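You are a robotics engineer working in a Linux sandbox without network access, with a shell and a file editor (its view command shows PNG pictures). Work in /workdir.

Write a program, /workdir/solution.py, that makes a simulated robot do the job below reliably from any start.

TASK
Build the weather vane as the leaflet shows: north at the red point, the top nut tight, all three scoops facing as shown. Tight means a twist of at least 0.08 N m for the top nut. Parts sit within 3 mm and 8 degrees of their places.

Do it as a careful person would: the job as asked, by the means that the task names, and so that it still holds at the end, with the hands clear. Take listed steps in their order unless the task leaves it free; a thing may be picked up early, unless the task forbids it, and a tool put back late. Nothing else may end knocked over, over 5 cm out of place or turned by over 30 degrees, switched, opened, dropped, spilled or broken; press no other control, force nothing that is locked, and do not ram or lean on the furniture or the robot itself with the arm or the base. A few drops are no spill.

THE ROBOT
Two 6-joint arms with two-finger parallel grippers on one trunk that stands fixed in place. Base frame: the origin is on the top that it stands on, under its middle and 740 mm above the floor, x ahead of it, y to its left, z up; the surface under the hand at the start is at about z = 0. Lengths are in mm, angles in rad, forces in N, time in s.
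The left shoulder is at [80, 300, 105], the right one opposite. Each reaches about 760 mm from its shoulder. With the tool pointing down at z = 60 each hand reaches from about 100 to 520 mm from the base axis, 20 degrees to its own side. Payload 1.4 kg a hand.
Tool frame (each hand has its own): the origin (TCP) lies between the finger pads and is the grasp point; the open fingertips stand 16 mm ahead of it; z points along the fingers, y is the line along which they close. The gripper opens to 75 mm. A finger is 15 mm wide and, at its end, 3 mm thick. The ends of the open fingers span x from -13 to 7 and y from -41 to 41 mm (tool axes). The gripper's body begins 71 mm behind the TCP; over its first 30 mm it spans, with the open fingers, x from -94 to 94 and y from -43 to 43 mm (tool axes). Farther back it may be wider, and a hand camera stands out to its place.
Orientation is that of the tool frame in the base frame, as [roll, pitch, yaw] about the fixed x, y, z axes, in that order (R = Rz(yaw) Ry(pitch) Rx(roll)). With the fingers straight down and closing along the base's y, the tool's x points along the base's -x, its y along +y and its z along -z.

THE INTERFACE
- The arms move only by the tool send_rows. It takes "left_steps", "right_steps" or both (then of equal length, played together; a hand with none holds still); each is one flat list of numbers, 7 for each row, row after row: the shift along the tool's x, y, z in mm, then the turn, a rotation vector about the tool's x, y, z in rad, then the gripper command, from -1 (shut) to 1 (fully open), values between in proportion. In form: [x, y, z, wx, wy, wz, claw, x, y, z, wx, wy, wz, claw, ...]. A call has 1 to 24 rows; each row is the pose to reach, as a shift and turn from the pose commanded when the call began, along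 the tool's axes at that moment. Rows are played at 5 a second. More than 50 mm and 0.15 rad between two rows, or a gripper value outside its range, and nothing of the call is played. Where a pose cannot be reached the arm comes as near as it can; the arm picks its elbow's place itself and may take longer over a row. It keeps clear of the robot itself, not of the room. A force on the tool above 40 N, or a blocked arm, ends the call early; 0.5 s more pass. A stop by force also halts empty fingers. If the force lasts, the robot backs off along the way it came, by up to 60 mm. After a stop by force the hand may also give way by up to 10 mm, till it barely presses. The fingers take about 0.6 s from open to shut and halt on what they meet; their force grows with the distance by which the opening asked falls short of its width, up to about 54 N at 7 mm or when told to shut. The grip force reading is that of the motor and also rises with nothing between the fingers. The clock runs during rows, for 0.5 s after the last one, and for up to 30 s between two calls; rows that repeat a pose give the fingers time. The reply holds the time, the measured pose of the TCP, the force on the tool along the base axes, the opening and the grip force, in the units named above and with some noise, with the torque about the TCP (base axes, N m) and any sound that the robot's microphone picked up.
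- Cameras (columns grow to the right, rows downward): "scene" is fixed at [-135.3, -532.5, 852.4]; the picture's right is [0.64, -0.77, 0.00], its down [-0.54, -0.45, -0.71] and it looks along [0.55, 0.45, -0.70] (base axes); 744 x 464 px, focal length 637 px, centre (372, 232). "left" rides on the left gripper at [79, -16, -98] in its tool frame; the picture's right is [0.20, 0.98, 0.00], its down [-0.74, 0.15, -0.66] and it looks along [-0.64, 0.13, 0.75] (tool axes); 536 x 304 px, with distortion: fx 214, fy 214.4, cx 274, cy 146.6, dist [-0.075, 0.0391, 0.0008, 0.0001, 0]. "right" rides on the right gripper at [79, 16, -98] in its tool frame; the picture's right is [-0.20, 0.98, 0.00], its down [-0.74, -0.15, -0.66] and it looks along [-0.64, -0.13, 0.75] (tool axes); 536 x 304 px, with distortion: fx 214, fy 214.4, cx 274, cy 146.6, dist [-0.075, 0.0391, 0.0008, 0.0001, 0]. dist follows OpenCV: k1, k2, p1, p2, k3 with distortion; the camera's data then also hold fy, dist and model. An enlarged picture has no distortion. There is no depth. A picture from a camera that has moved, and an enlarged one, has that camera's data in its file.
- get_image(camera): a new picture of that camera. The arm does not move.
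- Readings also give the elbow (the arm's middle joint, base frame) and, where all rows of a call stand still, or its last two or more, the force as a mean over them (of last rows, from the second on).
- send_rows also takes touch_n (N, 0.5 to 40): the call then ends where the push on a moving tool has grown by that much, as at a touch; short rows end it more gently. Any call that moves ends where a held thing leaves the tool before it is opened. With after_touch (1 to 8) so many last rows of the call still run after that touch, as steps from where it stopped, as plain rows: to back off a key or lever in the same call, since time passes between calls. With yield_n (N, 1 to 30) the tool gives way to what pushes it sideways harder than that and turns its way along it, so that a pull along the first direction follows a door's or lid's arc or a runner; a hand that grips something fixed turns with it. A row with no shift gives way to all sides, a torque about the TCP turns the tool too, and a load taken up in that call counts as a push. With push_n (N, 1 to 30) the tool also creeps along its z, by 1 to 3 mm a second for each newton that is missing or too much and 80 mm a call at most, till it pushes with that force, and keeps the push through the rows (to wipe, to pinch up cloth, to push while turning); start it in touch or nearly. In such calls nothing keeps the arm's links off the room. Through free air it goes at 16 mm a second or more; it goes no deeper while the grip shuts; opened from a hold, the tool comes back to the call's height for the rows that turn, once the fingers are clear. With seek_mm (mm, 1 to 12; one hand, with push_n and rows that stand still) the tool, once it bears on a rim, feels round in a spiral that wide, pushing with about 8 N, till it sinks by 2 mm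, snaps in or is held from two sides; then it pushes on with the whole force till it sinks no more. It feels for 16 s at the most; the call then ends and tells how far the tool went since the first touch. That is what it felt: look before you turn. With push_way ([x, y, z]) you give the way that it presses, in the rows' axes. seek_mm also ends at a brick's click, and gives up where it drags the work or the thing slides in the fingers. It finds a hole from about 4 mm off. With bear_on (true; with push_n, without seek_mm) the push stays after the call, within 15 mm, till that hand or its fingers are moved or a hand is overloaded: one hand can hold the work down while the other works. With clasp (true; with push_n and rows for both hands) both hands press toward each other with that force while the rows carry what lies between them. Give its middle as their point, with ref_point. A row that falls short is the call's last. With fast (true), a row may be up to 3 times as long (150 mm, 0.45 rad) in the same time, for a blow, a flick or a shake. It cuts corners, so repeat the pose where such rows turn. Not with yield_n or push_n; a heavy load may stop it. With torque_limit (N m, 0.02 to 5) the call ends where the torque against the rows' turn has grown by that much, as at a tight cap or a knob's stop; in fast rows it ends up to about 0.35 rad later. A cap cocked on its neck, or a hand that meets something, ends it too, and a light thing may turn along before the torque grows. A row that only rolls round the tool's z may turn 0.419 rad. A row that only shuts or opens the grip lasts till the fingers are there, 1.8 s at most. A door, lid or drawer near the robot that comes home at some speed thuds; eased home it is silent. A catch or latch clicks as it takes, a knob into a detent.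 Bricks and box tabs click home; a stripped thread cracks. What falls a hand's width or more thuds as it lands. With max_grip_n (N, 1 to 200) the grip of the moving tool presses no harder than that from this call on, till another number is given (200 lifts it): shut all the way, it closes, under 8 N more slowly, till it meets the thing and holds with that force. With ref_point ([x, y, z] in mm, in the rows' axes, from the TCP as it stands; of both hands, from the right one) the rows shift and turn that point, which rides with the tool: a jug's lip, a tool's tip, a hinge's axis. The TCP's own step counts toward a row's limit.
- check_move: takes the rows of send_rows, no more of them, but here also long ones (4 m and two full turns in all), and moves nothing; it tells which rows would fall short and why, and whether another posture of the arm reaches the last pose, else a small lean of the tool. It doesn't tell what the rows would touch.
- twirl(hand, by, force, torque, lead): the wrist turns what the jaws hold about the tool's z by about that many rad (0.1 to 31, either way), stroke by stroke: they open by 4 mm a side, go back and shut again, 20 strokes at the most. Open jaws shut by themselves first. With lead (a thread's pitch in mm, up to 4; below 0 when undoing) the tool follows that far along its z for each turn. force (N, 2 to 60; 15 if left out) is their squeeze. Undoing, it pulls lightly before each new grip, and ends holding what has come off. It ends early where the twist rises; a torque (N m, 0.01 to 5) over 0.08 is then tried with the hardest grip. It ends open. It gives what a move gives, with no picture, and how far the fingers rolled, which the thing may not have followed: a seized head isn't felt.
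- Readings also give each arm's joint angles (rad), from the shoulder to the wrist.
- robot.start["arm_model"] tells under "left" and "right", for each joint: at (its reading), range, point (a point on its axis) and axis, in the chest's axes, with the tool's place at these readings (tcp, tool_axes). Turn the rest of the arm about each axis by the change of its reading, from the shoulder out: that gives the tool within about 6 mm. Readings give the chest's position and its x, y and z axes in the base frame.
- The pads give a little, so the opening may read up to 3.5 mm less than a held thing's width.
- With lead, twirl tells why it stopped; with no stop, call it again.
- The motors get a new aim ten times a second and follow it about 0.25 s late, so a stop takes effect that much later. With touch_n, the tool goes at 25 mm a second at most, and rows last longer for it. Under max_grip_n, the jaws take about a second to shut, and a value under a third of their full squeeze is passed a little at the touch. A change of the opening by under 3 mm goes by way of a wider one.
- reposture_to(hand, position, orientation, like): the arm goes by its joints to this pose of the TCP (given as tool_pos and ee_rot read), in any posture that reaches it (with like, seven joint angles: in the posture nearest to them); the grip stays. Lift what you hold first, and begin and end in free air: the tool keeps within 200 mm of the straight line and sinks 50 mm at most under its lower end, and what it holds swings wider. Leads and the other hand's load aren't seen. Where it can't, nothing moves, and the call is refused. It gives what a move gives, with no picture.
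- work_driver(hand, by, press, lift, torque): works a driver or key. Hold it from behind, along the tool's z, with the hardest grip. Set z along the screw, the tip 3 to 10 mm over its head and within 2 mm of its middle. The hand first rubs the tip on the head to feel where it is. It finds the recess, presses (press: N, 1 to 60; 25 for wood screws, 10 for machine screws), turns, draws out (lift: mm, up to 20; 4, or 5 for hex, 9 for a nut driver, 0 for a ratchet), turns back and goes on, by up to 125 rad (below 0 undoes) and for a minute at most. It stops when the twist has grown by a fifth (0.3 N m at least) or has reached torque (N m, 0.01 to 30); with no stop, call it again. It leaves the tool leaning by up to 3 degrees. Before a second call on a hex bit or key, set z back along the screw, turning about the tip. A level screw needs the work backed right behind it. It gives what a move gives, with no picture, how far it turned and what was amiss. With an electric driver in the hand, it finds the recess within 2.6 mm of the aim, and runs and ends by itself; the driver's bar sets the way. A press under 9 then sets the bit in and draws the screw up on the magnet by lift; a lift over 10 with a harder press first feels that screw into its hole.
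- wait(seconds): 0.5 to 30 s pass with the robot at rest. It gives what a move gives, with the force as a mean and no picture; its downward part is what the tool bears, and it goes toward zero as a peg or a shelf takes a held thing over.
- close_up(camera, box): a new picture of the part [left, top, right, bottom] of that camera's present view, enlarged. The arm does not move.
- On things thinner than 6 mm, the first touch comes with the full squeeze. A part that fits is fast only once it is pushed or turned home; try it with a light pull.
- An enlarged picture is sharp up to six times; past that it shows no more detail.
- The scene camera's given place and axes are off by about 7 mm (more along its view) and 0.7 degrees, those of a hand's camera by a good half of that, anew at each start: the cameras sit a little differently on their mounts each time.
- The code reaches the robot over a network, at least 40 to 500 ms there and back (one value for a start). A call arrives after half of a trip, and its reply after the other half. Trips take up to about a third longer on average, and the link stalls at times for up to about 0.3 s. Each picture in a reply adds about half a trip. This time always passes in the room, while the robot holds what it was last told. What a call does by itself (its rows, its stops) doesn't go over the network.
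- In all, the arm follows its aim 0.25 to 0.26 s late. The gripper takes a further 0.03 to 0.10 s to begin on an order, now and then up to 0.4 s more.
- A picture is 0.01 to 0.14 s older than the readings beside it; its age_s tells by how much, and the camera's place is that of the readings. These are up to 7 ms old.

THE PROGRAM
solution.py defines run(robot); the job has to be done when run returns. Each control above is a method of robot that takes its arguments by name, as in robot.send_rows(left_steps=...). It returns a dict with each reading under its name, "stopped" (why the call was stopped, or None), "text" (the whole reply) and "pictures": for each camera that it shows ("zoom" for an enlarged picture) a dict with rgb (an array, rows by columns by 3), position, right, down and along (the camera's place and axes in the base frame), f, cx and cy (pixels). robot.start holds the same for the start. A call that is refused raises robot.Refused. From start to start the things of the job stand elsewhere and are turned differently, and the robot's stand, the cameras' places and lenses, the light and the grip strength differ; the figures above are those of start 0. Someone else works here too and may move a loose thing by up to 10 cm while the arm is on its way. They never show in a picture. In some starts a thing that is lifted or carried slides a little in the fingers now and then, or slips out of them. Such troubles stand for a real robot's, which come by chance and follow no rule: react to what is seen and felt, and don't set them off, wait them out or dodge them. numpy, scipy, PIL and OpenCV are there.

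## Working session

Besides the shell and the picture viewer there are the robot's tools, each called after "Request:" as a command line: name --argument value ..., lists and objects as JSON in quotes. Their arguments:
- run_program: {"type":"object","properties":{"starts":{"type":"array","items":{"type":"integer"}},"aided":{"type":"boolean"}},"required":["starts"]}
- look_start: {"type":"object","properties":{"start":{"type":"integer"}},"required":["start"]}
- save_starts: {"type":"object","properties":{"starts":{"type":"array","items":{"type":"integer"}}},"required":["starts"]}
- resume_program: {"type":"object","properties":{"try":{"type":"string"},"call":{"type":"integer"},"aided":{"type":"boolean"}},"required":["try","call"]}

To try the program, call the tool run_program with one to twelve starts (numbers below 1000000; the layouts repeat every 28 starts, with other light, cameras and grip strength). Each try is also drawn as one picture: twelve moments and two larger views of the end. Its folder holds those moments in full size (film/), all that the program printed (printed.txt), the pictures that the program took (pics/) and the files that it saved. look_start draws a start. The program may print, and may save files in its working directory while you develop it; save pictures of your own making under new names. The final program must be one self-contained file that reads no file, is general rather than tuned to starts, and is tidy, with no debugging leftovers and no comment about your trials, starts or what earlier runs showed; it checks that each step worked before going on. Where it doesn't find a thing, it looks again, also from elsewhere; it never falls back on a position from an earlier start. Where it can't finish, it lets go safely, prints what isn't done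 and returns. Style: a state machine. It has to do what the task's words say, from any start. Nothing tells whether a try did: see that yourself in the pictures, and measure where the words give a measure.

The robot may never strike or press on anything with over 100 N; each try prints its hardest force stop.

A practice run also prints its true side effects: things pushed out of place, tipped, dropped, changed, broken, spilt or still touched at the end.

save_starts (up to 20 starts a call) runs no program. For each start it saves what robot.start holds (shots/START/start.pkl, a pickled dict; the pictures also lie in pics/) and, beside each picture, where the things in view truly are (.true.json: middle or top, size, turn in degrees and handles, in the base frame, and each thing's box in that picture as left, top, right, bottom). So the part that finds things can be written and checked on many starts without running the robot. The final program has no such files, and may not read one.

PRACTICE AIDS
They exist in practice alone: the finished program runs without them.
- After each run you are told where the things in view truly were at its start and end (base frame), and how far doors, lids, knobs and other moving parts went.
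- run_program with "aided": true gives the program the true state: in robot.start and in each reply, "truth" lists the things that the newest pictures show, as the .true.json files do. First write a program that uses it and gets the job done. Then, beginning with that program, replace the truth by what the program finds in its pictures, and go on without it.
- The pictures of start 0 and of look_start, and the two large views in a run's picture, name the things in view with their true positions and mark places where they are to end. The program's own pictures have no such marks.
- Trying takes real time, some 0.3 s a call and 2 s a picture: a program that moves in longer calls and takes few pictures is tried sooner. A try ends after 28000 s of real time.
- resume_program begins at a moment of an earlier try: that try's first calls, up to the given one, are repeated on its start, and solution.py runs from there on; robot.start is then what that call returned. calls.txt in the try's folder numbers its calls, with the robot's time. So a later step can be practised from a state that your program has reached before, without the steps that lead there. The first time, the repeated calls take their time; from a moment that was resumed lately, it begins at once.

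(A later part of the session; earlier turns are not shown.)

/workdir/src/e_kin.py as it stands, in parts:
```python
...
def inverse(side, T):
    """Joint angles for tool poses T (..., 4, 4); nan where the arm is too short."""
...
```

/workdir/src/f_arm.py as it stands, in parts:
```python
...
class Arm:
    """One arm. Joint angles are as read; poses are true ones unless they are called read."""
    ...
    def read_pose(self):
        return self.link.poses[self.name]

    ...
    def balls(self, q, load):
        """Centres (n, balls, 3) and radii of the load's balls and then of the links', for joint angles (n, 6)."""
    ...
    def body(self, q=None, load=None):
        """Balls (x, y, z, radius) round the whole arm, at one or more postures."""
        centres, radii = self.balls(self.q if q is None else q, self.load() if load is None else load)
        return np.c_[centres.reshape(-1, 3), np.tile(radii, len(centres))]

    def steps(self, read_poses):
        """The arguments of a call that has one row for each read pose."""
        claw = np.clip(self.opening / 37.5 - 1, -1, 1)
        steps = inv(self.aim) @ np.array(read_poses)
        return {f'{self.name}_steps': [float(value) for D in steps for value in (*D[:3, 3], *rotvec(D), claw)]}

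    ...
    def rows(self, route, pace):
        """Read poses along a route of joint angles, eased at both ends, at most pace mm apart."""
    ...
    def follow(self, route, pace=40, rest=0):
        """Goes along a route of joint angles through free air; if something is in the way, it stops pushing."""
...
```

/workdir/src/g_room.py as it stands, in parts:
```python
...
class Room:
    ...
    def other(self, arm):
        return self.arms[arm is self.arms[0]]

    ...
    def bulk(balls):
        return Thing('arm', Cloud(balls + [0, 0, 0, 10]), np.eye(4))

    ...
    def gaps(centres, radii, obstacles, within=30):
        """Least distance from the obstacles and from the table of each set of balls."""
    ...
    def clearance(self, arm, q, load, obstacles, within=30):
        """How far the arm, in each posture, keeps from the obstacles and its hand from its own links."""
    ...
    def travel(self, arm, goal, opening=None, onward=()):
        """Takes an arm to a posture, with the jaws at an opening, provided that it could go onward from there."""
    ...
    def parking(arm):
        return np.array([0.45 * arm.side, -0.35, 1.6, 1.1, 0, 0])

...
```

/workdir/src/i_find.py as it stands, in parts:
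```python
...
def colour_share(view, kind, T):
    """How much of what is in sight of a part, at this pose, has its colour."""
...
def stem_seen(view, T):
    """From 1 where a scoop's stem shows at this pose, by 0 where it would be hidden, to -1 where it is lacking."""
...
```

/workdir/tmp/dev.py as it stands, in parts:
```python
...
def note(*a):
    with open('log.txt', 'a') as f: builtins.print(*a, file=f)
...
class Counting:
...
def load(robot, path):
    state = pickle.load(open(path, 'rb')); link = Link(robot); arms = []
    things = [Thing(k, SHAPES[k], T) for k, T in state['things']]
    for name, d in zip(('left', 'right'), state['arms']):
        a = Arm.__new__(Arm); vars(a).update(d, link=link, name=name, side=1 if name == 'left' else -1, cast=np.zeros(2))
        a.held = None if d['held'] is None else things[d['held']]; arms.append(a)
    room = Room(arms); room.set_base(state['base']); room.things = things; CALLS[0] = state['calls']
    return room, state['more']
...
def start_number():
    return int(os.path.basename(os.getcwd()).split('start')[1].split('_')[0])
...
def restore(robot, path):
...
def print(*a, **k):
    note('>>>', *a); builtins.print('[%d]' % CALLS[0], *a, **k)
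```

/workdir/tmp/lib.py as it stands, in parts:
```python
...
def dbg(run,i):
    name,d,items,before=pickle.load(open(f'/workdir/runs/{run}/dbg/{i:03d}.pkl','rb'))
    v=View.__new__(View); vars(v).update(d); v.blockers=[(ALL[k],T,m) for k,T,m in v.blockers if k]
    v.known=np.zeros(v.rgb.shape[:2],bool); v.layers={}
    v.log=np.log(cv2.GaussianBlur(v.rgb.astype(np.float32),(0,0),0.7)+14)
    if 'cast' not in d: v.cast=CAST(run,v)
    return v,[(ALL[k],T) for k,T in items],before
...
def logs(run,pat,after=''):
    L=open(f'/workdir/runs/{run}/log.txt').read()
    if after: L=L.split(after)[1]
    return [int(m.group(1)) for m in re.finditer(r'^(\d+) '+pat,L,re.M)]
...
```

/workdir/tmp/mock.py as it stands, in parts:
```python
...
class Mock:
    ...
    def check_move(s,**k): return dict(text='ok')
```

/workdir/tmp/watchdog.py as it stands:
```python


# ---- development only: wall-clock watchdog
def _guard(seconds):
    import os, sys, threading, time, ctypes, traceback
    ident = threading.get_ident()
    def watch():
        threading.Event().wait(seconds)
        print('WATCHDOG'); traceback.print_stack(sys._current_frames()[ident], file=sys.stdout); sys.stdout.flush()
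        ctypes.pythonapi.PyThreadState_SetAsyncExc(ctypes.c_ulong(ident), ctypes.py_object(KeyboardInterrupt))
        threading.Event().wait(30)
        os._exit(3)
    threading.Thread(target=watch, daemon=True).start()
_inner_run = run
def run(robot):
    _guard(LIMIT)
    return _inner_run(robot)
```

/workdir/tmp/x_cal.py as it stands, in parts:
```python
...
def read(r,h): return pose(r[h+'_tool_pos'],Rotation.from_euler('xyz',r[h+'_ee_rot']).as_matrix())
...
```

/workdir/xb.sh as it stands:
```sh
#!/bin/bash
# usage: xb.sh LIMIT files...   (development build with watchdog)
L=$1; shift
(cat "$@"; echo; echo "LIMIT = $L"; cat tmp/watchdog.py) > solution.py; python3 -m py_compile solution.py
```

View /workdir/tmp/a.png

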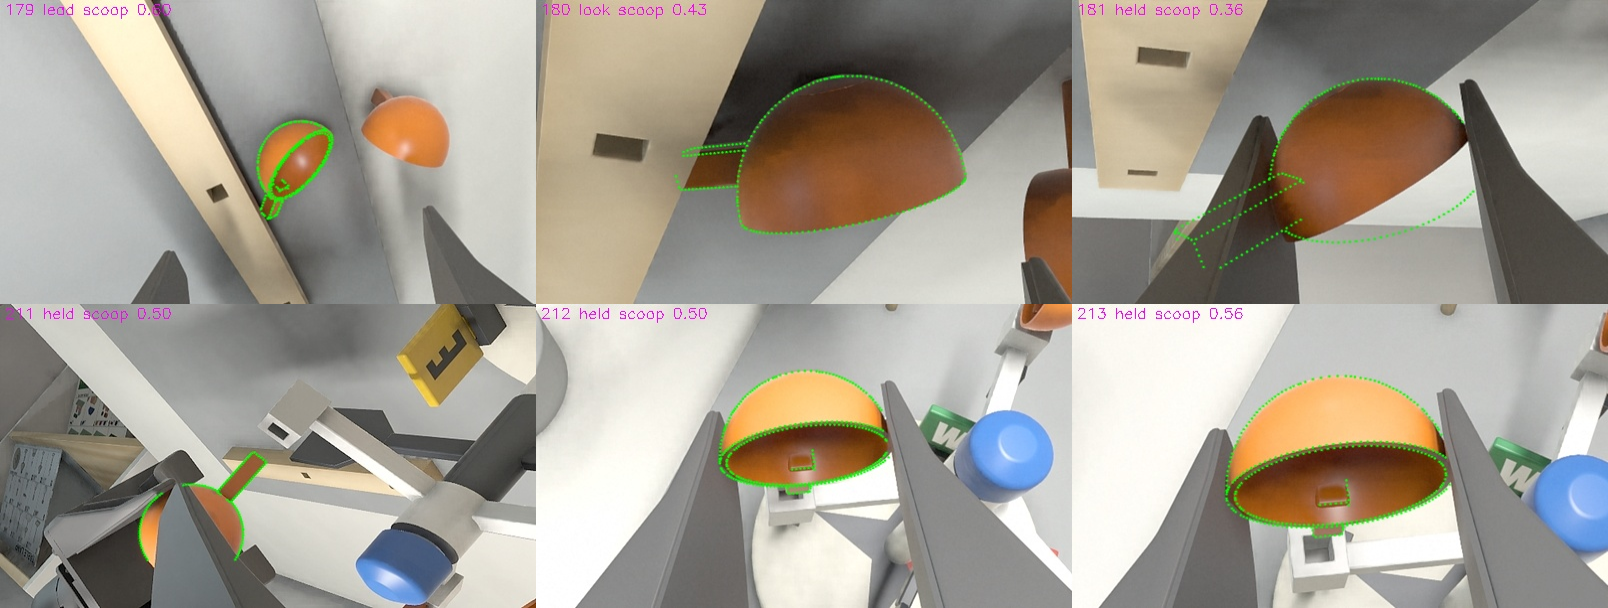

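```bash
cd /workdir; cat src/g_room.py
```

```text
# ---------------------------------------------------------------- the room and ways through it

class Thing:
    def __init__(self, kind, shape, T=None):
        self.kind, self.shape, self.pose = kind, shape, T
        self.info, self.fitted, self.last = stiffness(3, 3 * DEG), False, None
        self.tries = []

    def moved(self, move):
        return Thing(self.kind, self.shape, move @ self.pose)

    def note(self, found):
        """Takes over a fit, allowing for the error in the camera's pose."""
        self.pose = found.pose
        self.info = np.linalg.inv(np.linalg.inv(found.info + stiffness(8, 0.3)) + np.linalg.inv(stiffness(1.8, 1.2 * DEG)))
        self.last = self.centre

    def shunning(self, arm, tools):
        """The cost of tool poses like those by which an arm has tried to take it before."""
        costs = np.zeros(len(tools))
        for side, T, cost in self.tries:
            apart = np.linalg.norm((tools - T)[:, :3] * [105, 105, 105, 1], axis=(1, 2))
            costs += (side == arm.side) * cost * np.maximum(1 - apart / 100, 0)
        return costs

    @property
    def centre(self):
        return apply(self.pose, self.shape.middle)

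    @property
    def corners(self):
        return apply(self.pose, np.vstack(self.shape.corners))


class Cloud:
    """Balls (x, y, z, radius) as an obstacle."""

    def __init__(self, balls):
        sizes = np.ceil(2 * np.log2(np.maximum(balls[:, 3], 4)))
        self.groups = [(cKDTree(balls[sizes == size, :3]), balls[sizes == size, 3].max()) for size in np.unique(sizes)]
        self.low, self.high = (balls[:, :3] - balls[:, 3:]).min(0), (balls[:, :3] + balls[:, 3:]).max(0)

    def gap(self, points, within):
        gap = np.linalg.norm(np.maximum(np.maximum(self.low - points, points - self.high), 0), axis=-1)
        near = gap < within
        if near.any():
            gap[near] = np.min([tree.query(points[near])[0] - radius for tree, radius in self.groups], 0)
        return gap


class Router:
    """Searches a way between two postures that keeps the wanted clearance and height, except close to its ends."""

    LEVERS = np.array([380, 400, 330, 220, 170, 110])

    def __init__(self, room, arm, goal, wanted):
        self.room, self.arm, self.wanted = room, arm, wanted
        self.load, self.obstacles = arm.load(), room.obstacles(arm)
        self.ends = np.array([inverse(arm.side, arm.aim), goal])
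        self.at_ends = self.measures(self.ends) - [1.5, 3]

    def measures(self, q):
        centres, radii = self.arm.balls(q, self.load)
        gaps = self.room.clearance(self.arm, q, self.load, self.obstacles, self.wanted[0] + 2)
        return np.c_[gaps, (centres[..., 2] - radii).min(1)]

    def length(self, way):
        return np.linalg.norm(np.diff(way, axis=0) * self.LEVERS, axis=1).sum()

    def free(self, way):
        for spacing in (110, 18):
            q = np.vstack([np.linspace(a, b, int(self.length([a, b]) / spacing) + 2)[1:] for a, b in zip(way, way[1:])])
            away = np.linalg.norm((q[:, None] - self.ends) * self.LEVERS, axis=2)
            needed = np.minimum((self.at_ends + away[..., None] * [0.08, 0.25]).min(1), self.wanted)
            if np.any(self.measures(q) < needed):
                return False
        return True

    @staticmethod
    def raised(q, by):
        return np.clip(q + by * np.array([0, -1, -0.3, 0.3, 0, 0]), REACH_LOW, REACH_HIGH)

    def search(self):
        """Tries plain arcs first, and then grows a tree of ways from either end."""
        (start, goal), random, rises = self.ends, self.room.random, (0.1, 0.25, 0.5, 0.8)
        arcs = [[start, goal]] + [[start, self.raised((start + goal) / 2, by), goal] for by in (0.1, 0.2, 0.35, 0.5, 0.7)]
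        arcs += [[start, self.raised(start, a), self.raised(goal, b), goal] for a in rises for b in rises]
        for way in sorted(arcs, key=self.length):
            if self.free(way):
                return way
        trees = [[start]], [[goal]]
        for turn, spread in enumerate(np.linspace(0.1, 0.5, 300)):
            own, other = trees if turn % 2 else trees[::-1]
            branch = own[random.integers(len(own))]
            tip = self.raised(branch[-1] + random.normal(0, spread, 6) * [0.8, 0.6, 0.8, 0.8, 0.6, 0.6], random.uniform(0, spread))
            if self.free([branch[-1], tip]):
                own.append(branch + [tip])
                for rest in sorted(other, key=lambda way: self.length([tip, way[-1]]))[:2]:
                    if self.free([tip, rest[-1]]):
                        way = own[-1] + rest[::-1]
                        return self.shortened(way if turn % 2 else way[::-1])
        return None

    def shortened(self, way):
        for i in range(len(way) - 2, 0, -1):
            if self.free([way[i - 1], way[i + 1]]):
                del way[i]
        return way


TRUNK = Block(box((-250, 55), 116, (0, 800)))
FEET = Block(*(box((-30, 112), (y - 104, y + 104), (0, 8)) for y in (-300, 300)))
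BOARD = box((-135, 215), 900, (-BOARD_TOP, 0))
RACKS = Shape([(box((RACK_X - 10, RACK_X + 10), span, (0, RACK_TOP)), 'wood') for span in ((150, 420), (-395, -165))]
              + [(lathe([(4, 0), (4, 20)], 12) + peg, 'wood') for peg in ((-60, 160, 0), (30, 270, 0))])
TRAY = Block(box((-25, 95), (455, 580), (-11, 12)), box((-20, 88), (468, 565), (0, 58)))
# The leaflet stands somewhere within its span, and always covers its core.
LEAFLET_FRONT, LEAFLET_SPAN, LEAFLET_CORE = 226.0, (-80.0, 475.0), (35.0, 360.0)
ARROW_SWEEP = Block(lathe([(91, 85), (91, 120)], 24))
ROTOR_SWEEP = Block(lathe([(90, 127), (90, 190)], 24))
HEADROOM = 82.0


def leaflet_block(span):
    return Block(np.vstack([box((LEAFLET_FRONT, 450), span, (-11, -11)), box((LEAFLET_FRONT + 109, 450), span, (270, 270))]))


class Room:
    """What stands where, and how far an arm keeps from it."""

    def __init__(self, arms):
        self.arms, self.things, self.base = arms, [Thing(kind, SHAPES[kind]) for kind in ORDER], None
        self.fixtures = [Thing('trunk', TRUNK, np.eye(4))]
        self.random = np.random.default_rng(0)

    def set_base(self, T):
        """The racks, the leaflet and the ball's tray stand round the base on and by its board."""
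        self.base = Thing('base', BASE, T)
        self.racks = Thing('racks', RACKS, T)
        self.board = Thing('board', Block(BOARD), T)
        self.leaflet = Thing('leaflet', None, T)
        around = [self.fixtures[0], Thing('feet', FEET, np.eye(4)), Thing('tray', TRAY, T)]
        self.fixtures = [*around, self.base, self.racks, self.board, self.leaflet]
        self.clutter = [*around, Thing('leaflet', leaflet_block(LEAFLET_CORE), T)]
        self.bound_leaflet()

    def bound_leaflet(self):
        """The leaflet stands somewhere behind the board, but it ends short of any part that lies beside it."""
        right, left = LEAFLET_SPAN
        for thing in self.things:
            corners = np.zeros((1, 3)) if thing.pose is None else apply(inv(self.leaflet.pose), thing.corners)
            if corners[:, 0].max() > LEAFLET_FRONT + 20 and corners[:, 1].max() < 30:
                right = max(right, corners[:, 1].max() + 15)
        self.leaflet.shape = leaflet_block((right, left))

    def in_the_open(self, eye, places, clutter=None):
        """Which places lie neither in nor behind the robot's foot, the tray or the leaflet."""
        backs = [(thing.shape, inv(thing.pose)) for thing in clutter or self.clutter]
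        return ~np.any([shape.hides(apply(back, eye), apply(back, places), -4) for shape, back in backs], 0)

    def floor(self, points):
        """Height of the compass disc, the board or the table under points."""
        local = apply(inv(self.board.pose), points)[..., :2]
        board = np.all((local > BOARD.min(0)[:2]) & (local < BOARD.max(0)[:2]), -1)
        disc = np.linalg.norm(points[..., :2] - self.base.pose[:2, 3], axis=-1) < 79
        return BOARD_TOP * board + DISC_TOP * disc

    def part(self, kind):
        return next(thing for thing in self.things if thing.kind == kind)

    def rotor(self):
        """The wheel and the scoops on it."""
        return [thing for thing in self.things if thing.fitted and thing.kind in ('wheel', 'scoop')]

    def about_mast(self, yaw):
        return self.base.pose @ spin(yaw) @ inv(self.base.pose)

    def other(self, arm):
        return self.arms[arm is self.arms[0]]

    def obstacles(self, arm=None, but=()):
        """All that stands about, and the second arm if the first is named."""
        held = [a.held for a in self.arms]
        found = [t for t in self.fixtures + self.things if t.pose is not None and t not in held and t not in but]
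        if self.part('arrow').fitted and self.part('arrow') not in but:
            found.append(Thing('sweep', ARROW_SWEEP, self.base.pose))
        return found + ([self.bulk(self.other(arm).body())] if arm else [])

    @staticmethod
    def bulk(balls):
        return Thing('arm', Cloud(balls + [0, 0, 0, 10]), np.eye(4))

    @staticmethod
    def gaps(centres, radii, obstacles, within=30):
        """Least distance from the obstacles and from the table of each set of balls."""
        gap = np.minimum((centres[..., 2] - radii).min(1), within)
        low, high = (centres - radii[:, None]).min((0, 1)), (centres + radii[:, None]).max((0, 1))
        for thing in obstacles:
            if isinstance(thing.shape, Block):
                outside = np.maximum(np.maximum(low - thing.centre, thing.centre - high), 0)
                if norm(outside) > norm(thing.shape.half) + within:
                    continue
            gap = np.minimum(gap, (thing.shape.gap(apply(inv(thing.pose), centres), radii + within) - radii).min(1))
        return gap

    def clearance(self, arm, q, load, obstacles, within=30):
        """How far the arm, in each posture, keeps from the obstacles and its hand from its own links."""
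        if not len(q):
            return np.zeros(0)
        centres, radii = arm.balls(q, load)
        hand, sizes = centres[:, :len(load):3], radii[:len(load):3]
        foot = np.maximum(np.hypot(hand[..., 0] - 60, np.abs(hand[..., 1]) - 300) - 64, hand[..., 2] - 165)
        upper = np.linalg.norm(hand[:, :, None] - centres[:, None, -5:], axis=-1).min(2) - 55
        return np.minimum(self.gaps(centres, radii, obstacles, within), (np.minimum(foot, upper) - sizes).min(1))

    def route(self, arm, goal):
        """Joint angles that take an arm to a posture, high above the loose things and clear of the rest; or None."""
        for wanted in ((16, HEADROOM), (10, 50), (5, 0)):
            route = Router(self, arm, goal, wanted).search()
            if route is not None:
                return np.array(route[1:])
        return None

    def travel(self, arm, goal, opening=None, onward=()):
        """Takes an arm to a posture, with the jaws at an opening, provided that it could go onward from there."""
        opening = arm.opening if opening is None else opening
        if opening < arm.opening:
            arm.set_jaws(opening)
        route = self.route(arm, goal)
        if route is None and self.send_away(self.other(arm)):
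            route = self.route(arm, goal)
        if route is None:
            raise Setback(f'no free way for the {arm.name} arm')
        if len(onward) and not arm.allows(np.vstack([route, onward])):
            raise Refusal(f'the {arm.name} arm would come too close to the robot')
        arm.follow(route, 30 if arm.held else 45, 2 * (opening == arm.opening))
        if opening > arm.opening:
            arm.set_jaws(opening)

    @staticmethod
    def parking(arm):
        return np.array([0.45 * arm.side, -0.35, 1.6, 1.1, 0, 0])

    def park(self, arm):
        route = self.route(arm, self.parking(arm))
        if route is None:
            raise Setback(f'no free way for the {arm.name} arm')
        arm.follow(route)

    def send_away(self, arm):
        """Parks an arm, unless it is parked or holds a part. Returns whether it has moved."""
        idle = not arm.held and np.abs(arm.q - self.parking(arm)).max() > 0.1
        if idle:
            self.park(arm)
        return idle

    def make_way(self, arm, postures, load):
        """Sends the second arm away if it is near the postures that an arm is going to take."""
        if self.gaps(*arm.balls(postures, load), [self.bulk(self.other(arm).body())]).min() < 18:
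            self.send_away(self.other(arm))

    def screen(self, view, but=()):
        """Tells a view what may block its sight."""
        things = [t for t in self.obstacles(but=but) if isinstance(t.shape, Shape)]
        view.blockers = [(t.shape, t.pose, 0.5) for t in things]
        view.blockers += [(a.held.shape, a.tool @ a.grip, 0.5) for a in self.arms if a.held and a.held not in but]
        view.balls = np.vstack([a.body(load=hand_balls(a.side, a.reading('grip_width'))) for a in self.arms])
        view.balls = view.balls[np.linalg.norm(view.balls[:, :3] - view.eye, axis=1) > view.balls[:, 3] + 3]
        return view

    def viewpoint(self, arm, points, eyes, costs, busy=None, margin=20, taste=None, subject=()):
        """The posture that puts an arm's camera at the cheapest of the eyes from which the points are in sight.

        busy are the balls of the second arm where it is going to be; taste gives the cost of postures;
        the things of the subject do not count as hiding the points.
        """
        count, camera = len(eyes), arm.camera()
        aslant = np.c_[self.random.uniform(-0.6, 0.6, count), self.random.uniform(-0.45, -0.1, count), np.ones(count)]
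        sight = unit(points.mean(0) - eyes)
        across = np.cross(Z, sight) + self.random.normal(0, 0.8, (count, 3))

        def triad(first, second):
            third = unit(np.cross(first, second))
            return np.stack([first, np.cross(third, first), third], -1)

        tools = np.tile(np.eye(4), (count, 1, 1))
        tools[:, :3, :3] = triad(sight, across) @ triad(unit(aslant) @ camera[:3, :3].T, Y).transpose(0, 2, 1)
        tools[:, :3, 3] = eyes - tools[:, :3, :3] @ camera[:3, 3]
        q = arm.joints(tools)
        load = arm.load(75)
        good = comfort(q) > 0.02
        lowest = (tools[:, 2, :3] @ load[::4, :3].T - load[::4, 3]).min(1) + tools[:, 2, 3]
        if any(thing.pose is None for thing in self.things):
            good &= lowest > HEADROOM + 10
        costs = costs + np.maximum(HEADROOM + 10 - lowest, 0) / 80
        q, tools, eyes = q[good], tools[good], eyes[good]
        blind = arm.blind((points - eyes[:, None]) @ (tools[:, :3, :3] @ camera[:3, :3]))
        plain = costs[good] + 0.12 * np.linalg.norm(q - arm.q, axis=1) + (taste(q) if taste else 0)
        order = np.argsort(plain + 4 * blind.mean(1))
        busy = self.other(arm).body() if busy is None else busy
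        obstacles = self.obstacles() + [self.bulk(busy)]
        if self.rotor():
            obstacles.append(Thing('sweep', ROTOR_SWEEP, self.base.pose))
        solid = [t for t in self.obstacles(but=subject) if isinstance(t.shape, Shape)]
        best, best_cost, tried = None, np.inf, 0
        for first in range(0, min(len(order), 1200), 30):
            batch = order[first:first + 30]
            if tried > 80 or plain[batch[0]] + 4 * blind[batch[0]].mean() > best_cost:
                break
            batch = batch[self.clearance(arm, q[batch], load[-45:], obstacles, margin + 1) > margin]
            for i in batch[self.clearance(arm, q[batch], load, obstacles, margin + 1) > margin]:
                hidden, tried = blind[i] | behind_balls(busy, eyes[i], points), tried + 1
                for thing in solid:
                    back = inv(thing.pose)
                    hidden |= thing.shape.hides(apply(back, eyes[i]), apply(back, points), -0.5)
                if plain[i] + 4 * hidden.mean() < best_cost:
                    best, best_cost = q[i], plain[i] + 4 * hidden.mean()
        return best

    def visit(self, arm, *wishes, **more):
        """Takes an arm, with open fingers, to a viewpoint. Returns whether there is one."""
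        q = self.viewpoint(arm, *wishes, **more)
        if q is not None:
            self.travel(arm, q, 75)
        return q is not None

    def around(self, point, distances, elevations, count=6000):
        """Eyes round a point, with their bearings, their elevations and their distances."""
        bearing = self.random.uniform(-np.pi, np.pi, count)
        elevation, distance = self.random.uniform(*elevations, count), self.random.uniform(*distances, count)
        ways = np.c_[np.cos(bearing) * np.cos(elevation), np.sin(bearing) * np.cos(elevation), np.sin(elevation)]
        return point + ways * distance[:, None], bearing, elevation, distance
```

```bash
cd /workdir; sed -n 1,55p src/i_find.py; cat > tmp/t3.py <<'EOF'
exec(open('/workdir/tmp/lib.py').read())
for i in (211,212,213):
    v,it,b=dbg('023_start58',i); print(i,colour_share(v,'scoop',it[0][1]),stem_seen(v,it[0][1]))
import collections
for r in sorted(glob.glob('/workdir/runs/023*')):
    r=os.path.basename(r) if 'os' in globals() else r.split('/')[-1]
    for pat in ('held scoop','look scoop','check scoop'):
        o=[]
        for i in logs(r,pat):
            v,it,b=dbg(r,i); o.append('%d:%.2f/%.1f'%(i,colour_share(v,'scoop',it[0][1]),stem_seen(v,it[0][1])) if colour_share(v,'scoop',it[0][1])<0.7 or stem_seen(v,it[0][1])<-0.05 else '.')
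        print(r[4:],pat,' '.join(o))
EOF
python3 tmp/t3.py
```

```text
# ---------------------------------------------------------------- finding the loose parts

# The colours of the parts against grey, as log(red / green) and log(blue / green).
HUES = {'scoop': (0.62, -0.6), 'nut': (-0.34, 0.48), 'north': (0.75, -0.06), 'south': (-0.26, 0.41),
        'east': (0.2, -0.98), 'west': (-0.43, -0.31)}
NEAREST, FARTHEST, WIDEST = 110.0, 630.0, 600.0


# The ways in which a part may stand or lie: pitch, roll, period and step of its yaw in degrees, and how odd it is.
RESTS = {'scoop': [(-75, 0, 360, 15, 0), (-54, 0, 360, 15, 0), (-105, 0, 360, 15, 0), (0, 0, 360, 15, 0),
                   (90, 0, 360, 15, 0.03), (-40, -70, 360, 20, 0.03), (-40, 70, 360, 20, 0.03)],
         'sleeve': [(0, 0, 1, 1, 0), (90, 0, 180, 7.5, 0)],
         'nut': [(0, 0, 1, 1, 0), (180, 0, 1, 1, 0.04), (90, 0, 360, 20, 0.04)],
         'arrow': [(0, 0, 360, 5, 0), (180, 0, 360, 5, 0.04), (0, 90, 360, 5, 0.04), (0, -90, 360, 5, 0.04)],
         'wheel': [(0, 0, 120, 5, 0), (180, 0, 120, 5, 0.15)],
         **dict.fromkeys(SIGNS, [(0, 0, 180, 12, 0), (90, 0, 360, 10, 0.02), (55, 0, 360, 15, 0.06),
                                 (0, 90, 360, 12, 0.08), (0, 180, 180, 12, 0.1)])}
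# The ways in which a part is laid down, likewise.
STEADY = {'scoop': [(-75, 0, 360, 30, 0)], 'sleeve': [(0, 0, 360, 45, 0), (180, 0, 360, 45, 0), (90, 0, 360, 30, 1.5)],
          'nut': [(0, 0, 360, 30, 0), (180, 0, 360, 45, 1.5), (90, 0, 360, 45, 2.5)],
          'arrow': [(0, 0, 360, 20, 0), (180, 0, 360, 30, 1.5)], 'wheel': [(0, 0, 360, 20, 0)],
          **dict.fromkeys(SIGNS, [(90, 0, 360, 30, 0), (-90, 0, 360, 30, 0)])}


@functools.cache
def turns_of(rest):
    pitch, roll, period, step, _ = rest
    return [rot(Z * yaw * DEG) @ rot(Y * pitch * DEG) @ rot(X * roll * DEG) for yaw in np.arange(0, period, step)]


def laid(shape, turn, place):
    """The pose of a shape, so turned, that has its middle above a place and its lowest point level with it."""
    corners = np.vstack(shape.corners) @ turn.T
    return pose(place - np.r_[(turn @ shape.middle)[:2], corners[:, 2].min()], turn)


def hue_match(view, kind):
    """Which pixels have a part's colour."""
    if kind not in view.layers:
        hue = np.array(HUES[kind])
        along, across = (view.chroma @ way / (hue @ hue) for way in (hue, hue[::-1] * [-1, 1]))
        view.layers[kind] = (along > 0.45) & (np.abs(across) < 0.33 * along)
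    return view.layers[kind]


def silhouette(view, shape, T):
    mask = np.zeros(view.known.shape, np.uint8)
    for corners in shape.corners:
        pixels = np.clip(view.project(apply(T, corners)), -5000, 5000).round().astype(np.int32)
        cv2.fillConvexPoly(mask, cv2.convexHull(pixels), 1)
    return mask > 0


211 0.634453781512605 1.0
212 0.22826086956521738 0.0
213 0.9334239130434783 0.0
start109 held scoop . . . . . . . . . . . . . . 215:0.40/1.0 222:0.69/0.9 . . . .
start109 look scoop . . .
start109 check scoop . . . . . .
start58 held scoop . . 165:0.59/1.0 . . . . . 192:0.52/0.9 . 198:0.45/0.9 . 211:0.63/1.0 212:0.23/0.0 . . . . .
start58 look scoop . . . .
start58 check scoop . . . . . . .
start63 held scoop . . . . . . . . . . . . . . . . . . . . . . . . . . . . . . . . . . . . . . . . . . . . . . . . 421:0.65/0.9 . . . . . . . . . 447:0.80/-0.3 . 453:0.96/-0.4 . . 460:0.80/-0.7 . . . . 473:0.85/-0.3 . . . . . . .
start63 look scoop . . . . . 193:0.00/0.0 .
start63 check scoop . . . 157:0.72/-0.1 . .
start73 held scoop . . . . . . . . . . . . . . . .
start73 look scoop . . . .
start73 check scoop . . . . . .
start74 held scoop . . 171:0.67/0.9 . 177:0.66/0.9 . . . . . . . . . .
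start74 look scoop . . .
start74 check scoop . 183:0.69/0.0 . . . . . . .
start84 held scoop . . . . . . . 176:0.67/0.9 . 182:0.51/0.9 183:0.85/-0.1 . . . . . 200:0.69/0.1 . . . . . . . . . . . . 256:0.65/0.9 . 262:0.69/0.9 . . 269:0.66/0.9 . . . . 282:0.69/0.9 . 288:0.66/0.9 289:0.68/0.8 . 295:0.67/0.9 . 301:0.69/0.9 302:0.68/0.9 406:0.70/1.0 . . . .
start84 look scoop 135:0.94/-0.2 . . . . .
start84 check scoop . . . . .
start92 held scoop . . . . . . . . . . . . . . . . . . . . .
start92 look scoop . . . .
start92 check scoop . . . . . .
start96 held scoop 
start96 look scoop 
start96 check scoop 
```

```bash
cd /workdir; grep -B1 -n "^refused" runs/023*/log.txt | grep STATE | cut -c1-100; cat tmp/res.py; cat src/e_kin.py | sed -n 1,135p
```

```text
runs/023_start109/log.txt-537-== STATE 0540_take_scoop t=1298 cpu=158
runs/023_start58/log.txt-477-== STATE 0484_take_scoop t=1094 cpu=146
runs/023_start63/log.txt-533-== STATE 0538_take_scoop t=1069 cpu=145
runs/023_start63/log.txt-537-== STATE 0540_take_scoop t=1071 cpu=145
runs/023_start73/log.txt-254-== STATE 0251_take_arrow t=535 cpu=122
runs/023_start73/log.txt-568-== STATE 0583_take_scoop t=1266 cpu=186

def run(robot):
    robot = Counting(robot)
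    builder, state = restore(robot, RESUME)
    for arm in builder.room.arms:
        if not arm.cast.any():
            view = View(robot.get_image(camera=arm.name)['pictures'][arm.name])
            palm = view.log[int(view.centre[1] + 1.3 * PALM * view.f):-8, view.size[0] // 3:-view.size[0] // 3]
            arm.cast = np.median(palm[..., ::2] - palm[..., 1:2], (0, 1))
    builder.setbacks.clear(); builder.MOST_STATES = STATES
    builder.run(state)
    note('END', SPENT, time.process_time())

# ---------------------------------------------------------------- the arms' build

UPPER_ARM, FOREARM, WRIST, HAND = 264.0, np.array([245.0, 0, 60]), 74.0, np.array([44.0, 0, 166.3])
DOWN = np.diag([-1.0, 1, -1])
# Joints as used here: heading, shoulder, elbow, wrist pitch, wrist yaw, roll.
LOWEST = np.array([-2.58, -1.535, 0.035, -1.535, -1.535, -2.059])
HIGHEST = np.array([2.58, 2.059, 3.054, 1.535, 1.535, 2.059])
REACH_LOW, REACH_HIGH = np.r_[-2.0, -0.75, LOWEST[2:] + 0.06], np.r_[2.0, HIGHEST[1:] - 0.06]


def about(axis, angles):
    """Rotation matrices about the x, y or z axis (0, 1 or 2), one for each angle."""
    out = np.zeros(np.shape(angles) + (3, 3))
    i, k = (axis + 1) % 3, (axis + 2) % 3
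    out[..., axis, axis] = 1
    out[..., i, i] = out[..., k, k] = np.cos(angles)
    out[..., k, i] = np.sin(angles)
    out[..., i, k] = -out[..., k, i]
    return out


def chain(side, q):
    """Shoulder, elbow, wrist, the wrist's rotation and the tool's pose for joint angles q (..., 6)."""
    q = np.moveaxis(np.asarray(q, float), -1, 0)
    R = about(2, q[0])
    shoulder = np.array([60, 300 * side, 105]) + 20 * R[..., 0]
    R = R @ about(1, q[1])
    elbow = shoulder + UPPER_ARM * R[..., 2]
    R = R @ about(1, q[2] - np.pi / 2)
    wrist = elbow + R @ FOREARM
    cuff = R @ about(1, q[3] - np.pi / 2)
    R = cuff @ about(0, q[4]) @ about(2, q[5]) @ DOWN
    tool = np.zeros(R.shape[:-2] + (4, 4))
    tool[..., :3, :3], tool[..., :3, 3], tool[..., 3, 3] = R, wrist - WRIST * cuff[..., 2] + R @ HAND, 1
    return shoulder, elbow, wrist, cuff, tool


def forward(side, q):
    return chain(side, q)[4]


def inverse(side, T):
    """Joint angles for tool poses T (..., 4, 4); nan where the arm is too short."""
    R = T[..., :3, :3]
    reach = T[..., :3, 3] - R @ HAND - [60, 300 * side, 105]
    heading = np.arctan2(reach[..., 1], reach[..., 0])
    R = about(2, -heading) @ R @ DOWN
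    pitch = np.arctan2(R[..., 0, 2], R[..., 2, 2])
    yaw = -np.arcsin(np.clip(R[..., 1, 2], -1, 1))
    roll = np.arctan2(R[..., 1, 0], R[..., 1, 1])
    out = np.hypot(reach[..., 0], reach[..., 1]) - 20 + WRIST * np.sin(pitch)
    up = reach[..., 2] + WRIST * np.cos(pitch)
    span = np.hypot(out, up)
    cosine = (UPPER_ARM ** 2 + span ** 2 - FOREARM @ FOREARM) / (2 * UPPER_ARM * span)
    shoulder = np.arctan2(out, up) - np.arccos(np.where(np.abs(cosine) < 1, cosine, np.nan))
    fore = np.arctan2(FOREARM[2], FOREARM[0]) - np.arctan2(up - UPPER_ARM * np.cos(shoulder),
                                                           out - UPPER_ARM * np.sin(shoulder))
    return np.stack([heading, shoulder, fore - shoulder + np.pi / 2, pitch - fore + np.pi / 2, yaw, roll], -1)


def slack(q):
    """How far the joints are from their ends, at the least."""
    return np.nan_to_num(np.minimum(q - LOWEST, HIGHEST - q).min(-1), nan=-1)


def comfort(q):
    """How far the joints are inside the range that is planned with."""
    return np.nan_to_num(np.minimum(q - REACH_LOW, REACH_HIGH - q).min(-1), nan=-1)


def leaning(position, heading, lean):
    """A tool pose whose fingers point down, leant forward along heading, and close across it."""
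    return pose(position, rot(Z * heading) @ rot(-Y * lean) @ DOWN)


def sag(side, q):
    """How far the weight of the links bends each joint beyond its reading."""
    shoulder, elbow, wrist, cuff, tool = chain(side, q)
    axes, position = tool[..., :3, :3], tool[..., :3, 3]
    knuckle = position - axes @ HAND
    weights = [(1.3, (shoulder + elbow) / 2), (1.0, (elbow + wrist) / 2), (0.45, wrist + cuff @ [30, 0, -59]),
               (0.4, knuckle), (0.7, position + axes @ [-35, 0, -90])]
    joints = [(shoulder, cuff[..., 1], 0.06), (elbow, cuff[..., 1], 0.17), (wrist, cuff[..., 1], 0.13),
              (knuckle, cuff[..., 0], 0.75), (knuckle, -axes[..., 2], 0.1)]
    bends = [np.zeros(np.shape(q)[:-1])]
    for i, (point, axis, give) in enumerate(joints):
        moment = sum(mass * (centre - point) for mass, centre in weights[i:])
        bends.append(give * DEG * 0.00981 * (moment[..., 0] * axis[..., 1] - moment[..., 1] * axis[..., 0]))
    return np.stack(bends, -1)


def finger_shape(opening):
    """The two fingers as the hand's camera sees them."""
    tip = np.array([[7, 0, 16], [7, 1.25, 16], [-4.5, 0, 16], [-4.5, 2.25, 16], [-18.2, 0, 3],
                    [8.8, 0, -25], [6.8, 8.5, -25], [-33.2, 0, -25], [-33.2, 8, -25]])
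    root = np.array([[6.3, 0.1, 3], [-17.7, 0.1, 2.5], [16.8, 1.5, -56], [7.3, 24, -56], [-63.2, 1.5, -56],
                     [-63.2, 22.5, -56]])
    return Shape([((part + [0, opening / 2, 0]) * [1, way, 1], 'dark') for part in (tip, root) for way in (1, -1)],
                 crease=np.pi)


def finger_balls():
    """Balls (x, y, z, radius) that fill one finger whose pad lies in the plane y = 0."""
    balls = []
    for z in (14.5, 12, 9, 5.5, 1.5, -3, -8, -14, -21, -29, -38, -48, -58):
        back = np.interp(z, [-58, -40, -20, 3, 16], [-90, -50, -31, -17, -5])
        radius = np.interp(z, [-58, -20, 0, 16], [13.5, 6, 2.8, 1.6])
        count = int(np.ceil((8 - back - 2 * radius) / (1.4 * radius + 1))) + 1
        balls += [(x, radius, z, radius) for x in np.linspace(back + radius, 8 - radius, count)]
    return np.array(balls)


FINGER_BALLS = finger_balls()
BODY_BALLS = np.array([(x, y, -80, 12) for x in np.linspace(-84, -4, 6) for y in np.linspace(-33, 33, 5)]
                      + [(-44, 0, z, 32) for z in (-105, -130, -155, -180)] + [(-82, 0, -100, 18)]
                      + [(x, 0, -112 + x / 7, 10) for x in (-5, 10, 25, 40, 55)])


def finger_pair(opening):
    finger = FINGER_BALLS + [0, opening / 2, 0, 0]
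    return np.vstack([finger, finger * [1, -1, 1, 1]])


def hand_balls(side, opening):
    return np.vstack([finger_pair(opening), BODY_BALLS, [(83, -16 * side, -104, 19)]])


def placed(balls, T):
    return np.c_[apply(T, balls[:, :3]), balls[:, 3]]


def carried(balls, poses):
    """The centres (n, balls, 3) of balls that are carried to each of n poses."""
    return balls[:, :3] @ poses[:, :3, :3].transpose(0, 2, 1) + poses[:, None, :3, 3]
```

```bash
cd /workdir; cat > tmp/refu.py <<'EOF'

CASES = {58: ['023_start58/st/0484_take_scoop.pkl'], 109: ['023_start109/st/0540_take_scoop.pkl'], 63: ['023_start63/st/0538_take_scoop.pkl'], 73: ['023_start73/st/0583_take_scoop.pkl', '023_start73/st/0251_take_arrow.pkl']}
class Done(Exception): pass
def run(robot):
    robot = Counting(robot); last = robot.start
    for case in CASES[start_number()]:
        b, state = restore(robot, '/workdir/runs/' + case)
        qs = [inverse(a.side, a.aim) for a in b.room.arms]
        b.room.arms[0].link.note(last)
        for a in b.room.arms: a.aim = a.read_pose()
        for a in b.room.arms: a.follow(np.array([b.room.parking(a)]))
        for a, q in zip(b.room.arms, qs): b.room.travel(a, q)
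        def allows(self, route):
            poses = self.rows(route, 12)
            picks = np.unique(np.linspace(0, len(poses) - 1, 24).astype(int))
            text = self.link.robot.check_move(**self.steps([poses[i] for i in picks]))['text']
            print(case, self.name, text[:700]); print(np.round(route, 2).tolist(), len(picks))
            qq = inverse(self.side, np.array([poses[i] for i in picks]))
            print('clear', np.round(b.room.clearance(self, qq, self.load(), [b.room.fixtures[0]], 60)).tolist())
            print('other', np.round(b.room.gaps(*self.balls(qq, self.load()), [b.room.bulk(b.room.other(self).body())], 90)).tolist())
            raise Done
        Arm.allows = allows
        try: state()
        except Done: pass
        last = b.room.arms[0].link.readings
EOF
./xb.sh 900 src/*.py tmp/dev.py tmp/refu.py
```

```text
(no output)
```

Request:
run_program --starts '[58,109,63,73]' --aided true

```text
start 58: the program ran to its end; ended at 14 s after 6 calls; force stops 0; side effects: none; picture: runs/024_start58/film.png
truly, at the start (base frame, mm): north sign middle [415.0, 250.0, 38.0], turned -90.0 degrees; east sign middle [415.0, 390.0, 38.0], turned -90.0 degrees; south sign middle [415.0, 180.0, 38.0], turned -90.0 degrees; west sign middle [415.0, 320.0, 38.0], turned -90.0 degrees; mast sleeve middle [459.0, 376.0, 44.0], turned 87.0 degrees; wind arrow middle [323.0, 329.0, 34.0], turned 132.0 degrees; three-armed wheel middle [246.0, -285.0, 21.0], turned -143.0 degrees; wind scoop middle [506.0, -281.0, 29.0], turned 143.0 degrees; wind scoop middle [446.0, -286.0, 20.0], turned 154.0 degrees; wind scoop middle [444.0, -418.0, 19.0], turned 125.0 degrees; top nut middle [398.0, -26.0, 22.0], turned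 -43.0 degrees; weather vane leaflet middle [612.0, 243.0, 133.0], turned -92.0 degrees; tennis ball middle [315.0, 524.0, 33.0], turned 78.0 degrees; grey play board middle [310.0, 0.0, 16.0], turned -90.0 degrees; compass base middle [270.0, 0.0, 90.0], turned -90.0 degrees
truly, at the end (base frame, mm): north sign middle [415.0, 250.0, 38.0], turned -90.0 degrees; east sign middle [415.0, 390.0, 38.0], turned -90.0 degrees; south sign middle [415.0, 180.0, 38.0], turned -90.0 degrees; west sign middle [415.0, 320.0, 38.0], turned -90.0 degrees; mast sleeve middle [459.0, 376.0, 44.0], turned 87.0 degrees; wind arrow middle [323.0, 329.0, 34.0], turned 132.0 degrees; three-armed wheel middle [246.0, -285.0, 21.0], turned -143.0 degrees; wind scoop middle [506.0, -281.0, 29.0], turned 143.0 degrees; wind scoop middle [446.0, -286.0, 20.0], turned 154.0 degrees; wind scoop middle [444.0, -418.0, 19.0], turned 125.0 degrees; top nut middle [398.0, -26.0, 22.0], turned -43.0 degrees; compass base middle [270.0, 0.0, 90.0], turned -90.0 degrees; grey play board middle [310.0, 0.0, 16.0], turned -90.0 degrees; weather vane leaflet middle [612.0, 243.0, 133.0], turned -92.0 degrees; tennis ball middle [315.0, 524.0, 33.0], turned 78.0 degrees
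[490] 023_start58/st/0484_take_scoop.pkl right right hand would fall short: row 19, 20, 21, 22, 23, 24 (row 19: joint 6 at its end (1 is at the shoulder); short by 5.0 mm and 2.653 rad; another posture of the arm reaches the last pose)
[490] [[0.14, 0.29, 1.43, 1.3, -0.15, 0.07], [0.22, 0.53, 1.35, 1.38, -0.15, 1.88], [0.21, 0.53, 1.43, 1.29, -0.15, 1.89], [0.2, 0.54, 1.51, 1.2, -0.15, 1.9]] 24
[490] clear [60.0, 60.0, 60.0, 60.0, 60.0, 60.0, 60.0, 60.0, 60.0, 60.0, 60.0, 60.0, 60.0, 60.0, 60.0, 60.0, 60.0, 60.0, 60.0, 60.0, 60.0, 60.0, 49.0, 20.0]
[490] other [90.0, 90.0, 90.0, 90.0, 90.0, 90.0, 90.0, 90.0, 90.0, 90.0, 90.0, 90.0, 90.0, 90.0, 90.0, 90.0, 90.0, 90.0, 89.0, 85.0, 76.0, 69.0, 49.0, 20.0]

start 109: the program ran to its end; ended at 15 s after 6 calls; force stops 0; side effects: none; picture: runs/024_start109/film.png
truly, at the start (base frame, mm): north sign middle [465.0, 350.0, 38.0], turned -90.0 degrees; east sign middle [465.0, 490.0, 38.0], turned -90.0 degrees; south sign middle [465.0, 280.0, 38.0], turned -90.0 degrees; west sign middle [465.0, 420.0, 38.0], turned -90.0 degrees; mast sleeve middle [393.0, 551.0, 44.0], turned 82.0 degrees; wind arrow middle [165.0, 109.0, 23.0], turned 52.0 degrees; three-armed wheel middle [284.0, -251.0, 21.0], turned -164.0 degrees; wind scoop middle [343.0, -58.0, 19.0], turned -46.0 degrees; wind scoop middle [430.0, -120.0, 19.0], turned -168.0 degrees; wind scoop middle [437.0, -321.0, 19.0], turned -104.0 degrees; top nut middle [235.0, -26.0, 22.0], turned 144.0 degrees; tennis ball middle [360.0, 624.0, 33.0], turned 87.0 degrees; grey play board middle [360.0, 100.0, 16.0], turned -90.0 degrees; compass base middle [320.0, 100.0, 90.0], turned -90.0 degrees
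truly, at the end (base frame, mm): north sign middle [465.0, 350.0, 38.0], turned -90.0 degrees; east sign middle [465.0, 490.0, 38.0], turned -90.0 degrees; south sign middle [465.0, 280.0, 38.0], turned -90.0 degrees; west sign middle [465.0, 420.0, 38.0], turned -90.0 degrees; mast sleeve middle [393.0, 551.0, 44.0], turned 82.0 degrees; wind arrow middle [165.0, 109.0, 23.0], turned 52.0 degrees; three-armed wheel middle [284.0, -251.0, 21.0], turned -164.0 degrees; wind scoop middle [343.0, -58.0, 19.0], turned -46.0 degrees; wind scoop middle [430.0, -120.0, 19.0], turned -168.0 degrees; wind scoop middle [437.0, -321.0, 19.0], turned -104.0 degrees; top nut middle [235.0, -26.0, 22.0], turned 144.0 degrees; compass base middle [320.0, 100.0, 90.0], turned -90.0 degrees; grey play board middle [360.0, 100.0, 16.0], turned -90.0 degrees; weather vane leaflet middle [664.0, 312.0, 133.0], turned -91.0 degrees
[546] 023_start109/st/0540_take_scoop.pkl right right hand would fall short: row 20, 21, 22, 23, 24 (row 20: joint 4 at its end (1 is at the shoulder); short by 7.0 mm and 5.044 rad; another posture of the arm reaches the last pose)
[546] [[0.57, 0.23, 1.2, 1.23, 0.21, -0.11], [0.72, 0.35, 1.66, 0.99, -0.29, 1.59], [0.7, 0.39, 1.71, 0.9, -0.29, 1.61], [0.68, 0.43, 1.74, 0.82, -0.29, 1.63]] 24
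[546] clear [60.0, 60.0, 60.0, 60.0, 60.0, 60.0, 60.0, 60.0, 60.0, 60.0, 60.0, 60.0, 60.0, 60.0, 60.0, 60.0, 60.0, 60.0, 60.0, 60.0, 60.0, 60.0, 47.0, 19.0]
[546] other [55.0, 39.0, 28.0, 26.0, 36.0, 50.0, 68.0, 76.0, 78.0, 80.0, 86.0, 87.0, 82.0, 80.0, 81.0, 80.0, 80.0, 80.0, 78.0, 76.0, 71.0, 66.0, 47.0, 19.0]

start 63: the program ran to its end; ended at 15 s after 6 calls; force stops 0; side effects: none; picture: runs/024_start63/film.png
truly, at the start (base frame, mm): north sign middle [415.0, 400.0, 38.0], turned -90.0 degrees; east sign middle [415.0, 540.0, 38.0], turned -90.0 degrees; south sign middle [415.0, 330.0, 38.0], turned -90.0 degrees; west sign middle [415.0, 470.0, 38.0], turned -90.0 degrees; mast sleeve middle [321.0, 313.0, 44.0], turned 110.0 degrees; wind arrow middle [229.0, 430.0, 34.0], turned 61.0 degrees; three-armed wheel middle [484.0, -7.0, 21.0], turned -106.0 degrees; wind scoop middle [271.0, -51.0, 19.0], turned 8.0 degrees; wind scoop middle [438.0, -139.0, 25.0], turned 131.0 degrees; wind scoop middle [500.0, -156.0, 29.0], turned -88.0 degrees; top nut middle [150.0, -113.0, 22.0], turned -46.0 degrees; tennis ball middle [301.0, 674.0, 33.0], turned 110.0 degrees; compass base middle [270.0, 150.0, 90.0], turned -90.0 degrees; grey play board middle [310.0, 150.0, 16.0], turned -90.0 degrees; weather vane leaflet middle [608.0, 371.0, 133.0], turned -88.0 degrees
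truly, at the end (base frame, mm): north sign middle [415.0, 400.0, 38.0], turned -90.0 degrees; east sign middle [415.0, 540.0, 38.0], turned -90.0 degrees; south sign middle [415.0, 330.0, 38.0], turned -90.0 degrees; west sign middle [415.0, 470.0, 38.0], turned -90.0 degrees; mast sleeve middle [321.0, 313.0, 44.0], turned 110.0 degrees; wind arrow middle [229.0, 430.0, 34.0], turned 61.0 degrees; three-armed wheel middle [484.0, -7.0, 21.0], turned -106.0 degrees; wind scoop middle [271.0, -51.0, 19.0], turned 8.0 degrees; wind scoop middle [438.0, -139.0, 25.0], turned 131.0 degrees; wind scoop middle [500.0, -156.0, 29.0], turned -88.0 degrees; top nut middle [150.0, -113.0, 22.0], turned -46.0 degrees; compass base middle [270.0, 150.0, 90.0], turned -90.0 degrees; grey play board middle [310.0, 150.0, 16.0], turned -90.0 degrees; weather vane leaflet middle [608.0, 371.0, 133.0], turned -88.0 degrees
[544] 023_start63/st/0538_take_scoop.pkl right right hand would fall short: row 21, 22, 23, 24 (row 21: joint 6 at its end (1 is at the shoulder); short by 5.0 mm and 2.478 rad; another posture of the arm reaches the last pose)
[544] [[0.37, 0.15, 2.04, 0.98, 0.53, -1.6], [0.42, 0.17, 2.1, 0.87, 0.53, -1.65], [0.46, 0.21, 2.16, 0.76, 0.53, -1.7]] 24
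[544] clear [60.0, 60.0, 60.0, 60.0, 60.0, 60.0, 60.0, 60.0, 60.0, 60.0, 60.0, 60.0, 60.0, 60.0, 60.0, 60.0, 60.0, 60.0, 60.0, 60.0, 60.0, 60.0, 45.0, 19.0]
[544] other [48.0, 41.0, 30.0, 26.0, 31.0, 42.0, 50.0, 52.0, 51.0, 54.0, 54.0, 59.0, 75.0, 90.0, 90.0, 90.0, 90.0, 87.0, 81.0, 76.0, 70.0, 63.0, 45.0, 19.0]

start 73: the program ran to its end; ended at 29 s after 13 calls; force stops 0; side effects: none; picture: runs/024_start73/film.png
truly, at the start (base frame, mm): north sign middle [415.0, 400.0, 38.0], turned -90.0 degrees; east sign middle [415.0, 540.0, 38.0], turned -90.0 degrees; south sign middle [415.0, 330.0, 38.0], turned -90.0 degrees; west sign middle [415.0, 470.0, 38.0], turned -90.0 degrees; mast sleeve middle [250.0, -15.0, 44.0], turned 32.0 degrees; wind arrow middle [147.0, 364.0, 34.0], turned -94.0 degrees; three-armed wheel middle [245.0, -214.0, 21.0], turned -29.0 degrees; wind scoop middle [472.0, 27.0, 19.0], turned -151.0 degrees; wind scoop middle [468.0, -44.0, 19.0], turned -65.0 degrees; wind scoop middle [457.0, -160.0, 19.0], turned 144.0 degrees; top nut middle [163.0, 19.0, 22.0], turned -43.0 degrees; tennis ball middle [293.0, 668.0, 33.0], turned 100.0 degrees; compass base middle [270.0, 150.0, 90.0], turned -90.0 degrees; grey play board middle [310.0, 150.0, 16.0], turned -90.0 degrees; weather vane leaflet middle [601.0, 349.0, 133.0], turned -90.0 degrees
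truly, at the end (base frame, mm): north sign middle [415.0, 400.0, 38.0], turned -90.0 degrees; east sign middle [415.0, 540.0, 38.0], turned -90.0 degrees; south sign middle [415.0, 330.0, 38.0], turned -90.0 degrees; west sign middle [415.0, 470.0, 38.0], turned -90.0 degrees; wind arrow middle [147.0, 364.0, 34.0], turned -94.0 degrees; three-armed wheel middle [245.0, -214.0, 21.0], turned -29.0 degrees; wind scoop middle [472.0, 27.0, 19.0], turned -151.0 degrees; wind scoop middle [468.0, -44.0, 19.0], turned -65.0 degrees; wind scoop middle [457.0, -160.0, 19.0], turned 144.0 degrees; top nut middle [163.0, 19.0, 22.0], turned -43.0 degrees; compass base middle [270.0, 150.0, 90.0], turned -90.0 degrees; grey play board middle [310.0, 150.0, 16.0], turned -90.0 degrees; tennis ball middle [293.0, 668.0, 33.0], turned 100.0 degrees; weather vane leaflet middle [601.0, 349.0, 133.0], turned -90.0 degrees
[590] 023_start73/st/0583_take_scoop.pkl left left hand would fall short: row 22, 23, 24 (row 22: joint 4, 6 at its end (1 is at the shoulder); short by 11.0 mm and 2.723 rad; another posture of the arm reaches the last pose)
[590] [[-0.4, -0.27, 1.4, 1.25, 0.13, -0.82], [-1.24, 0.51, 1.41, 1.19, 0.26, -1.65], [-1.23, 0.53, 1.48, 1.11, 0.26, -1.66], [-1.22, 0.55, 1.53, 1.02, 0.26, -1.68]] 24
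[590] clear [60.0, 60.0, 60.0, 60.0, 60.0, 60.0, 60.0, 60.0, 60.0, 60.0, 60.0, 60.0, 60.0, 60.0, 60.0, 60.0, 59.0, 59.0, 55.0, 42.0, 23.0, 13.0, 12.0, 17.0]
[590] other [90.0, 90.0, 90.0, 90.0, 90.0, 90.0, 90.0, 90.0, 90.0, 90.0, 90.0, 90.0, 90.0, 90.0, 90.0, 90.0, 90.0, 90.0, 90.0, 90.0, 88.0, 74.0, 46.0, 17.0]
[257] 023_start73/st/0251_take_arrow.pkl left left hand would fall short: row 24 (row 24: the arm would meet the robot's body; short by 24.0 mm and 0.0 rad; no clear posture reaches the last pose from here; it does with the tool turned by [0.052, 0.227, -0.122] rad about the base axes)
[257] [[0.39, -0.52, 1.86, 1.15, 0.0, -1.16], [1.65, -0.27, 2.02, 1.34, -0.27, 0.41], [1.88, -0.15, 2.18, 1.48, -0.44, 0.34], [1.67, -0.02, 2.33, 1.46, -0.36, 0.51], [1.62, -0.02, 2.42, 1.36, -0.39, 0.55], [1.57, -0.02, 2.51, 1.25, -0.42, 0.6]] 24
[257] clear [60.0, 60.0, 60.0, 60.0, 60.0, 60.0, 60.0, 60.0, 60.0, 60.0, 57.0, 53.0, 46.0, 39.0, 38.0, 42.0, 50.0, 60.0, 60.0, 50.0, 42.0, 28.0, 17.0, 7.0]
[257] other [90.0, 90.0, 90.0, 90.0, 90.0, 90.0, 90.0, 90.0, 90.0, 90.0, 90.0, 90.0, 90.0, 90.0, 90.0, 90.0, 90.0, 90.0, 90.0, 90.0, 90.0, 76.0, 53.0, 30.0]
```

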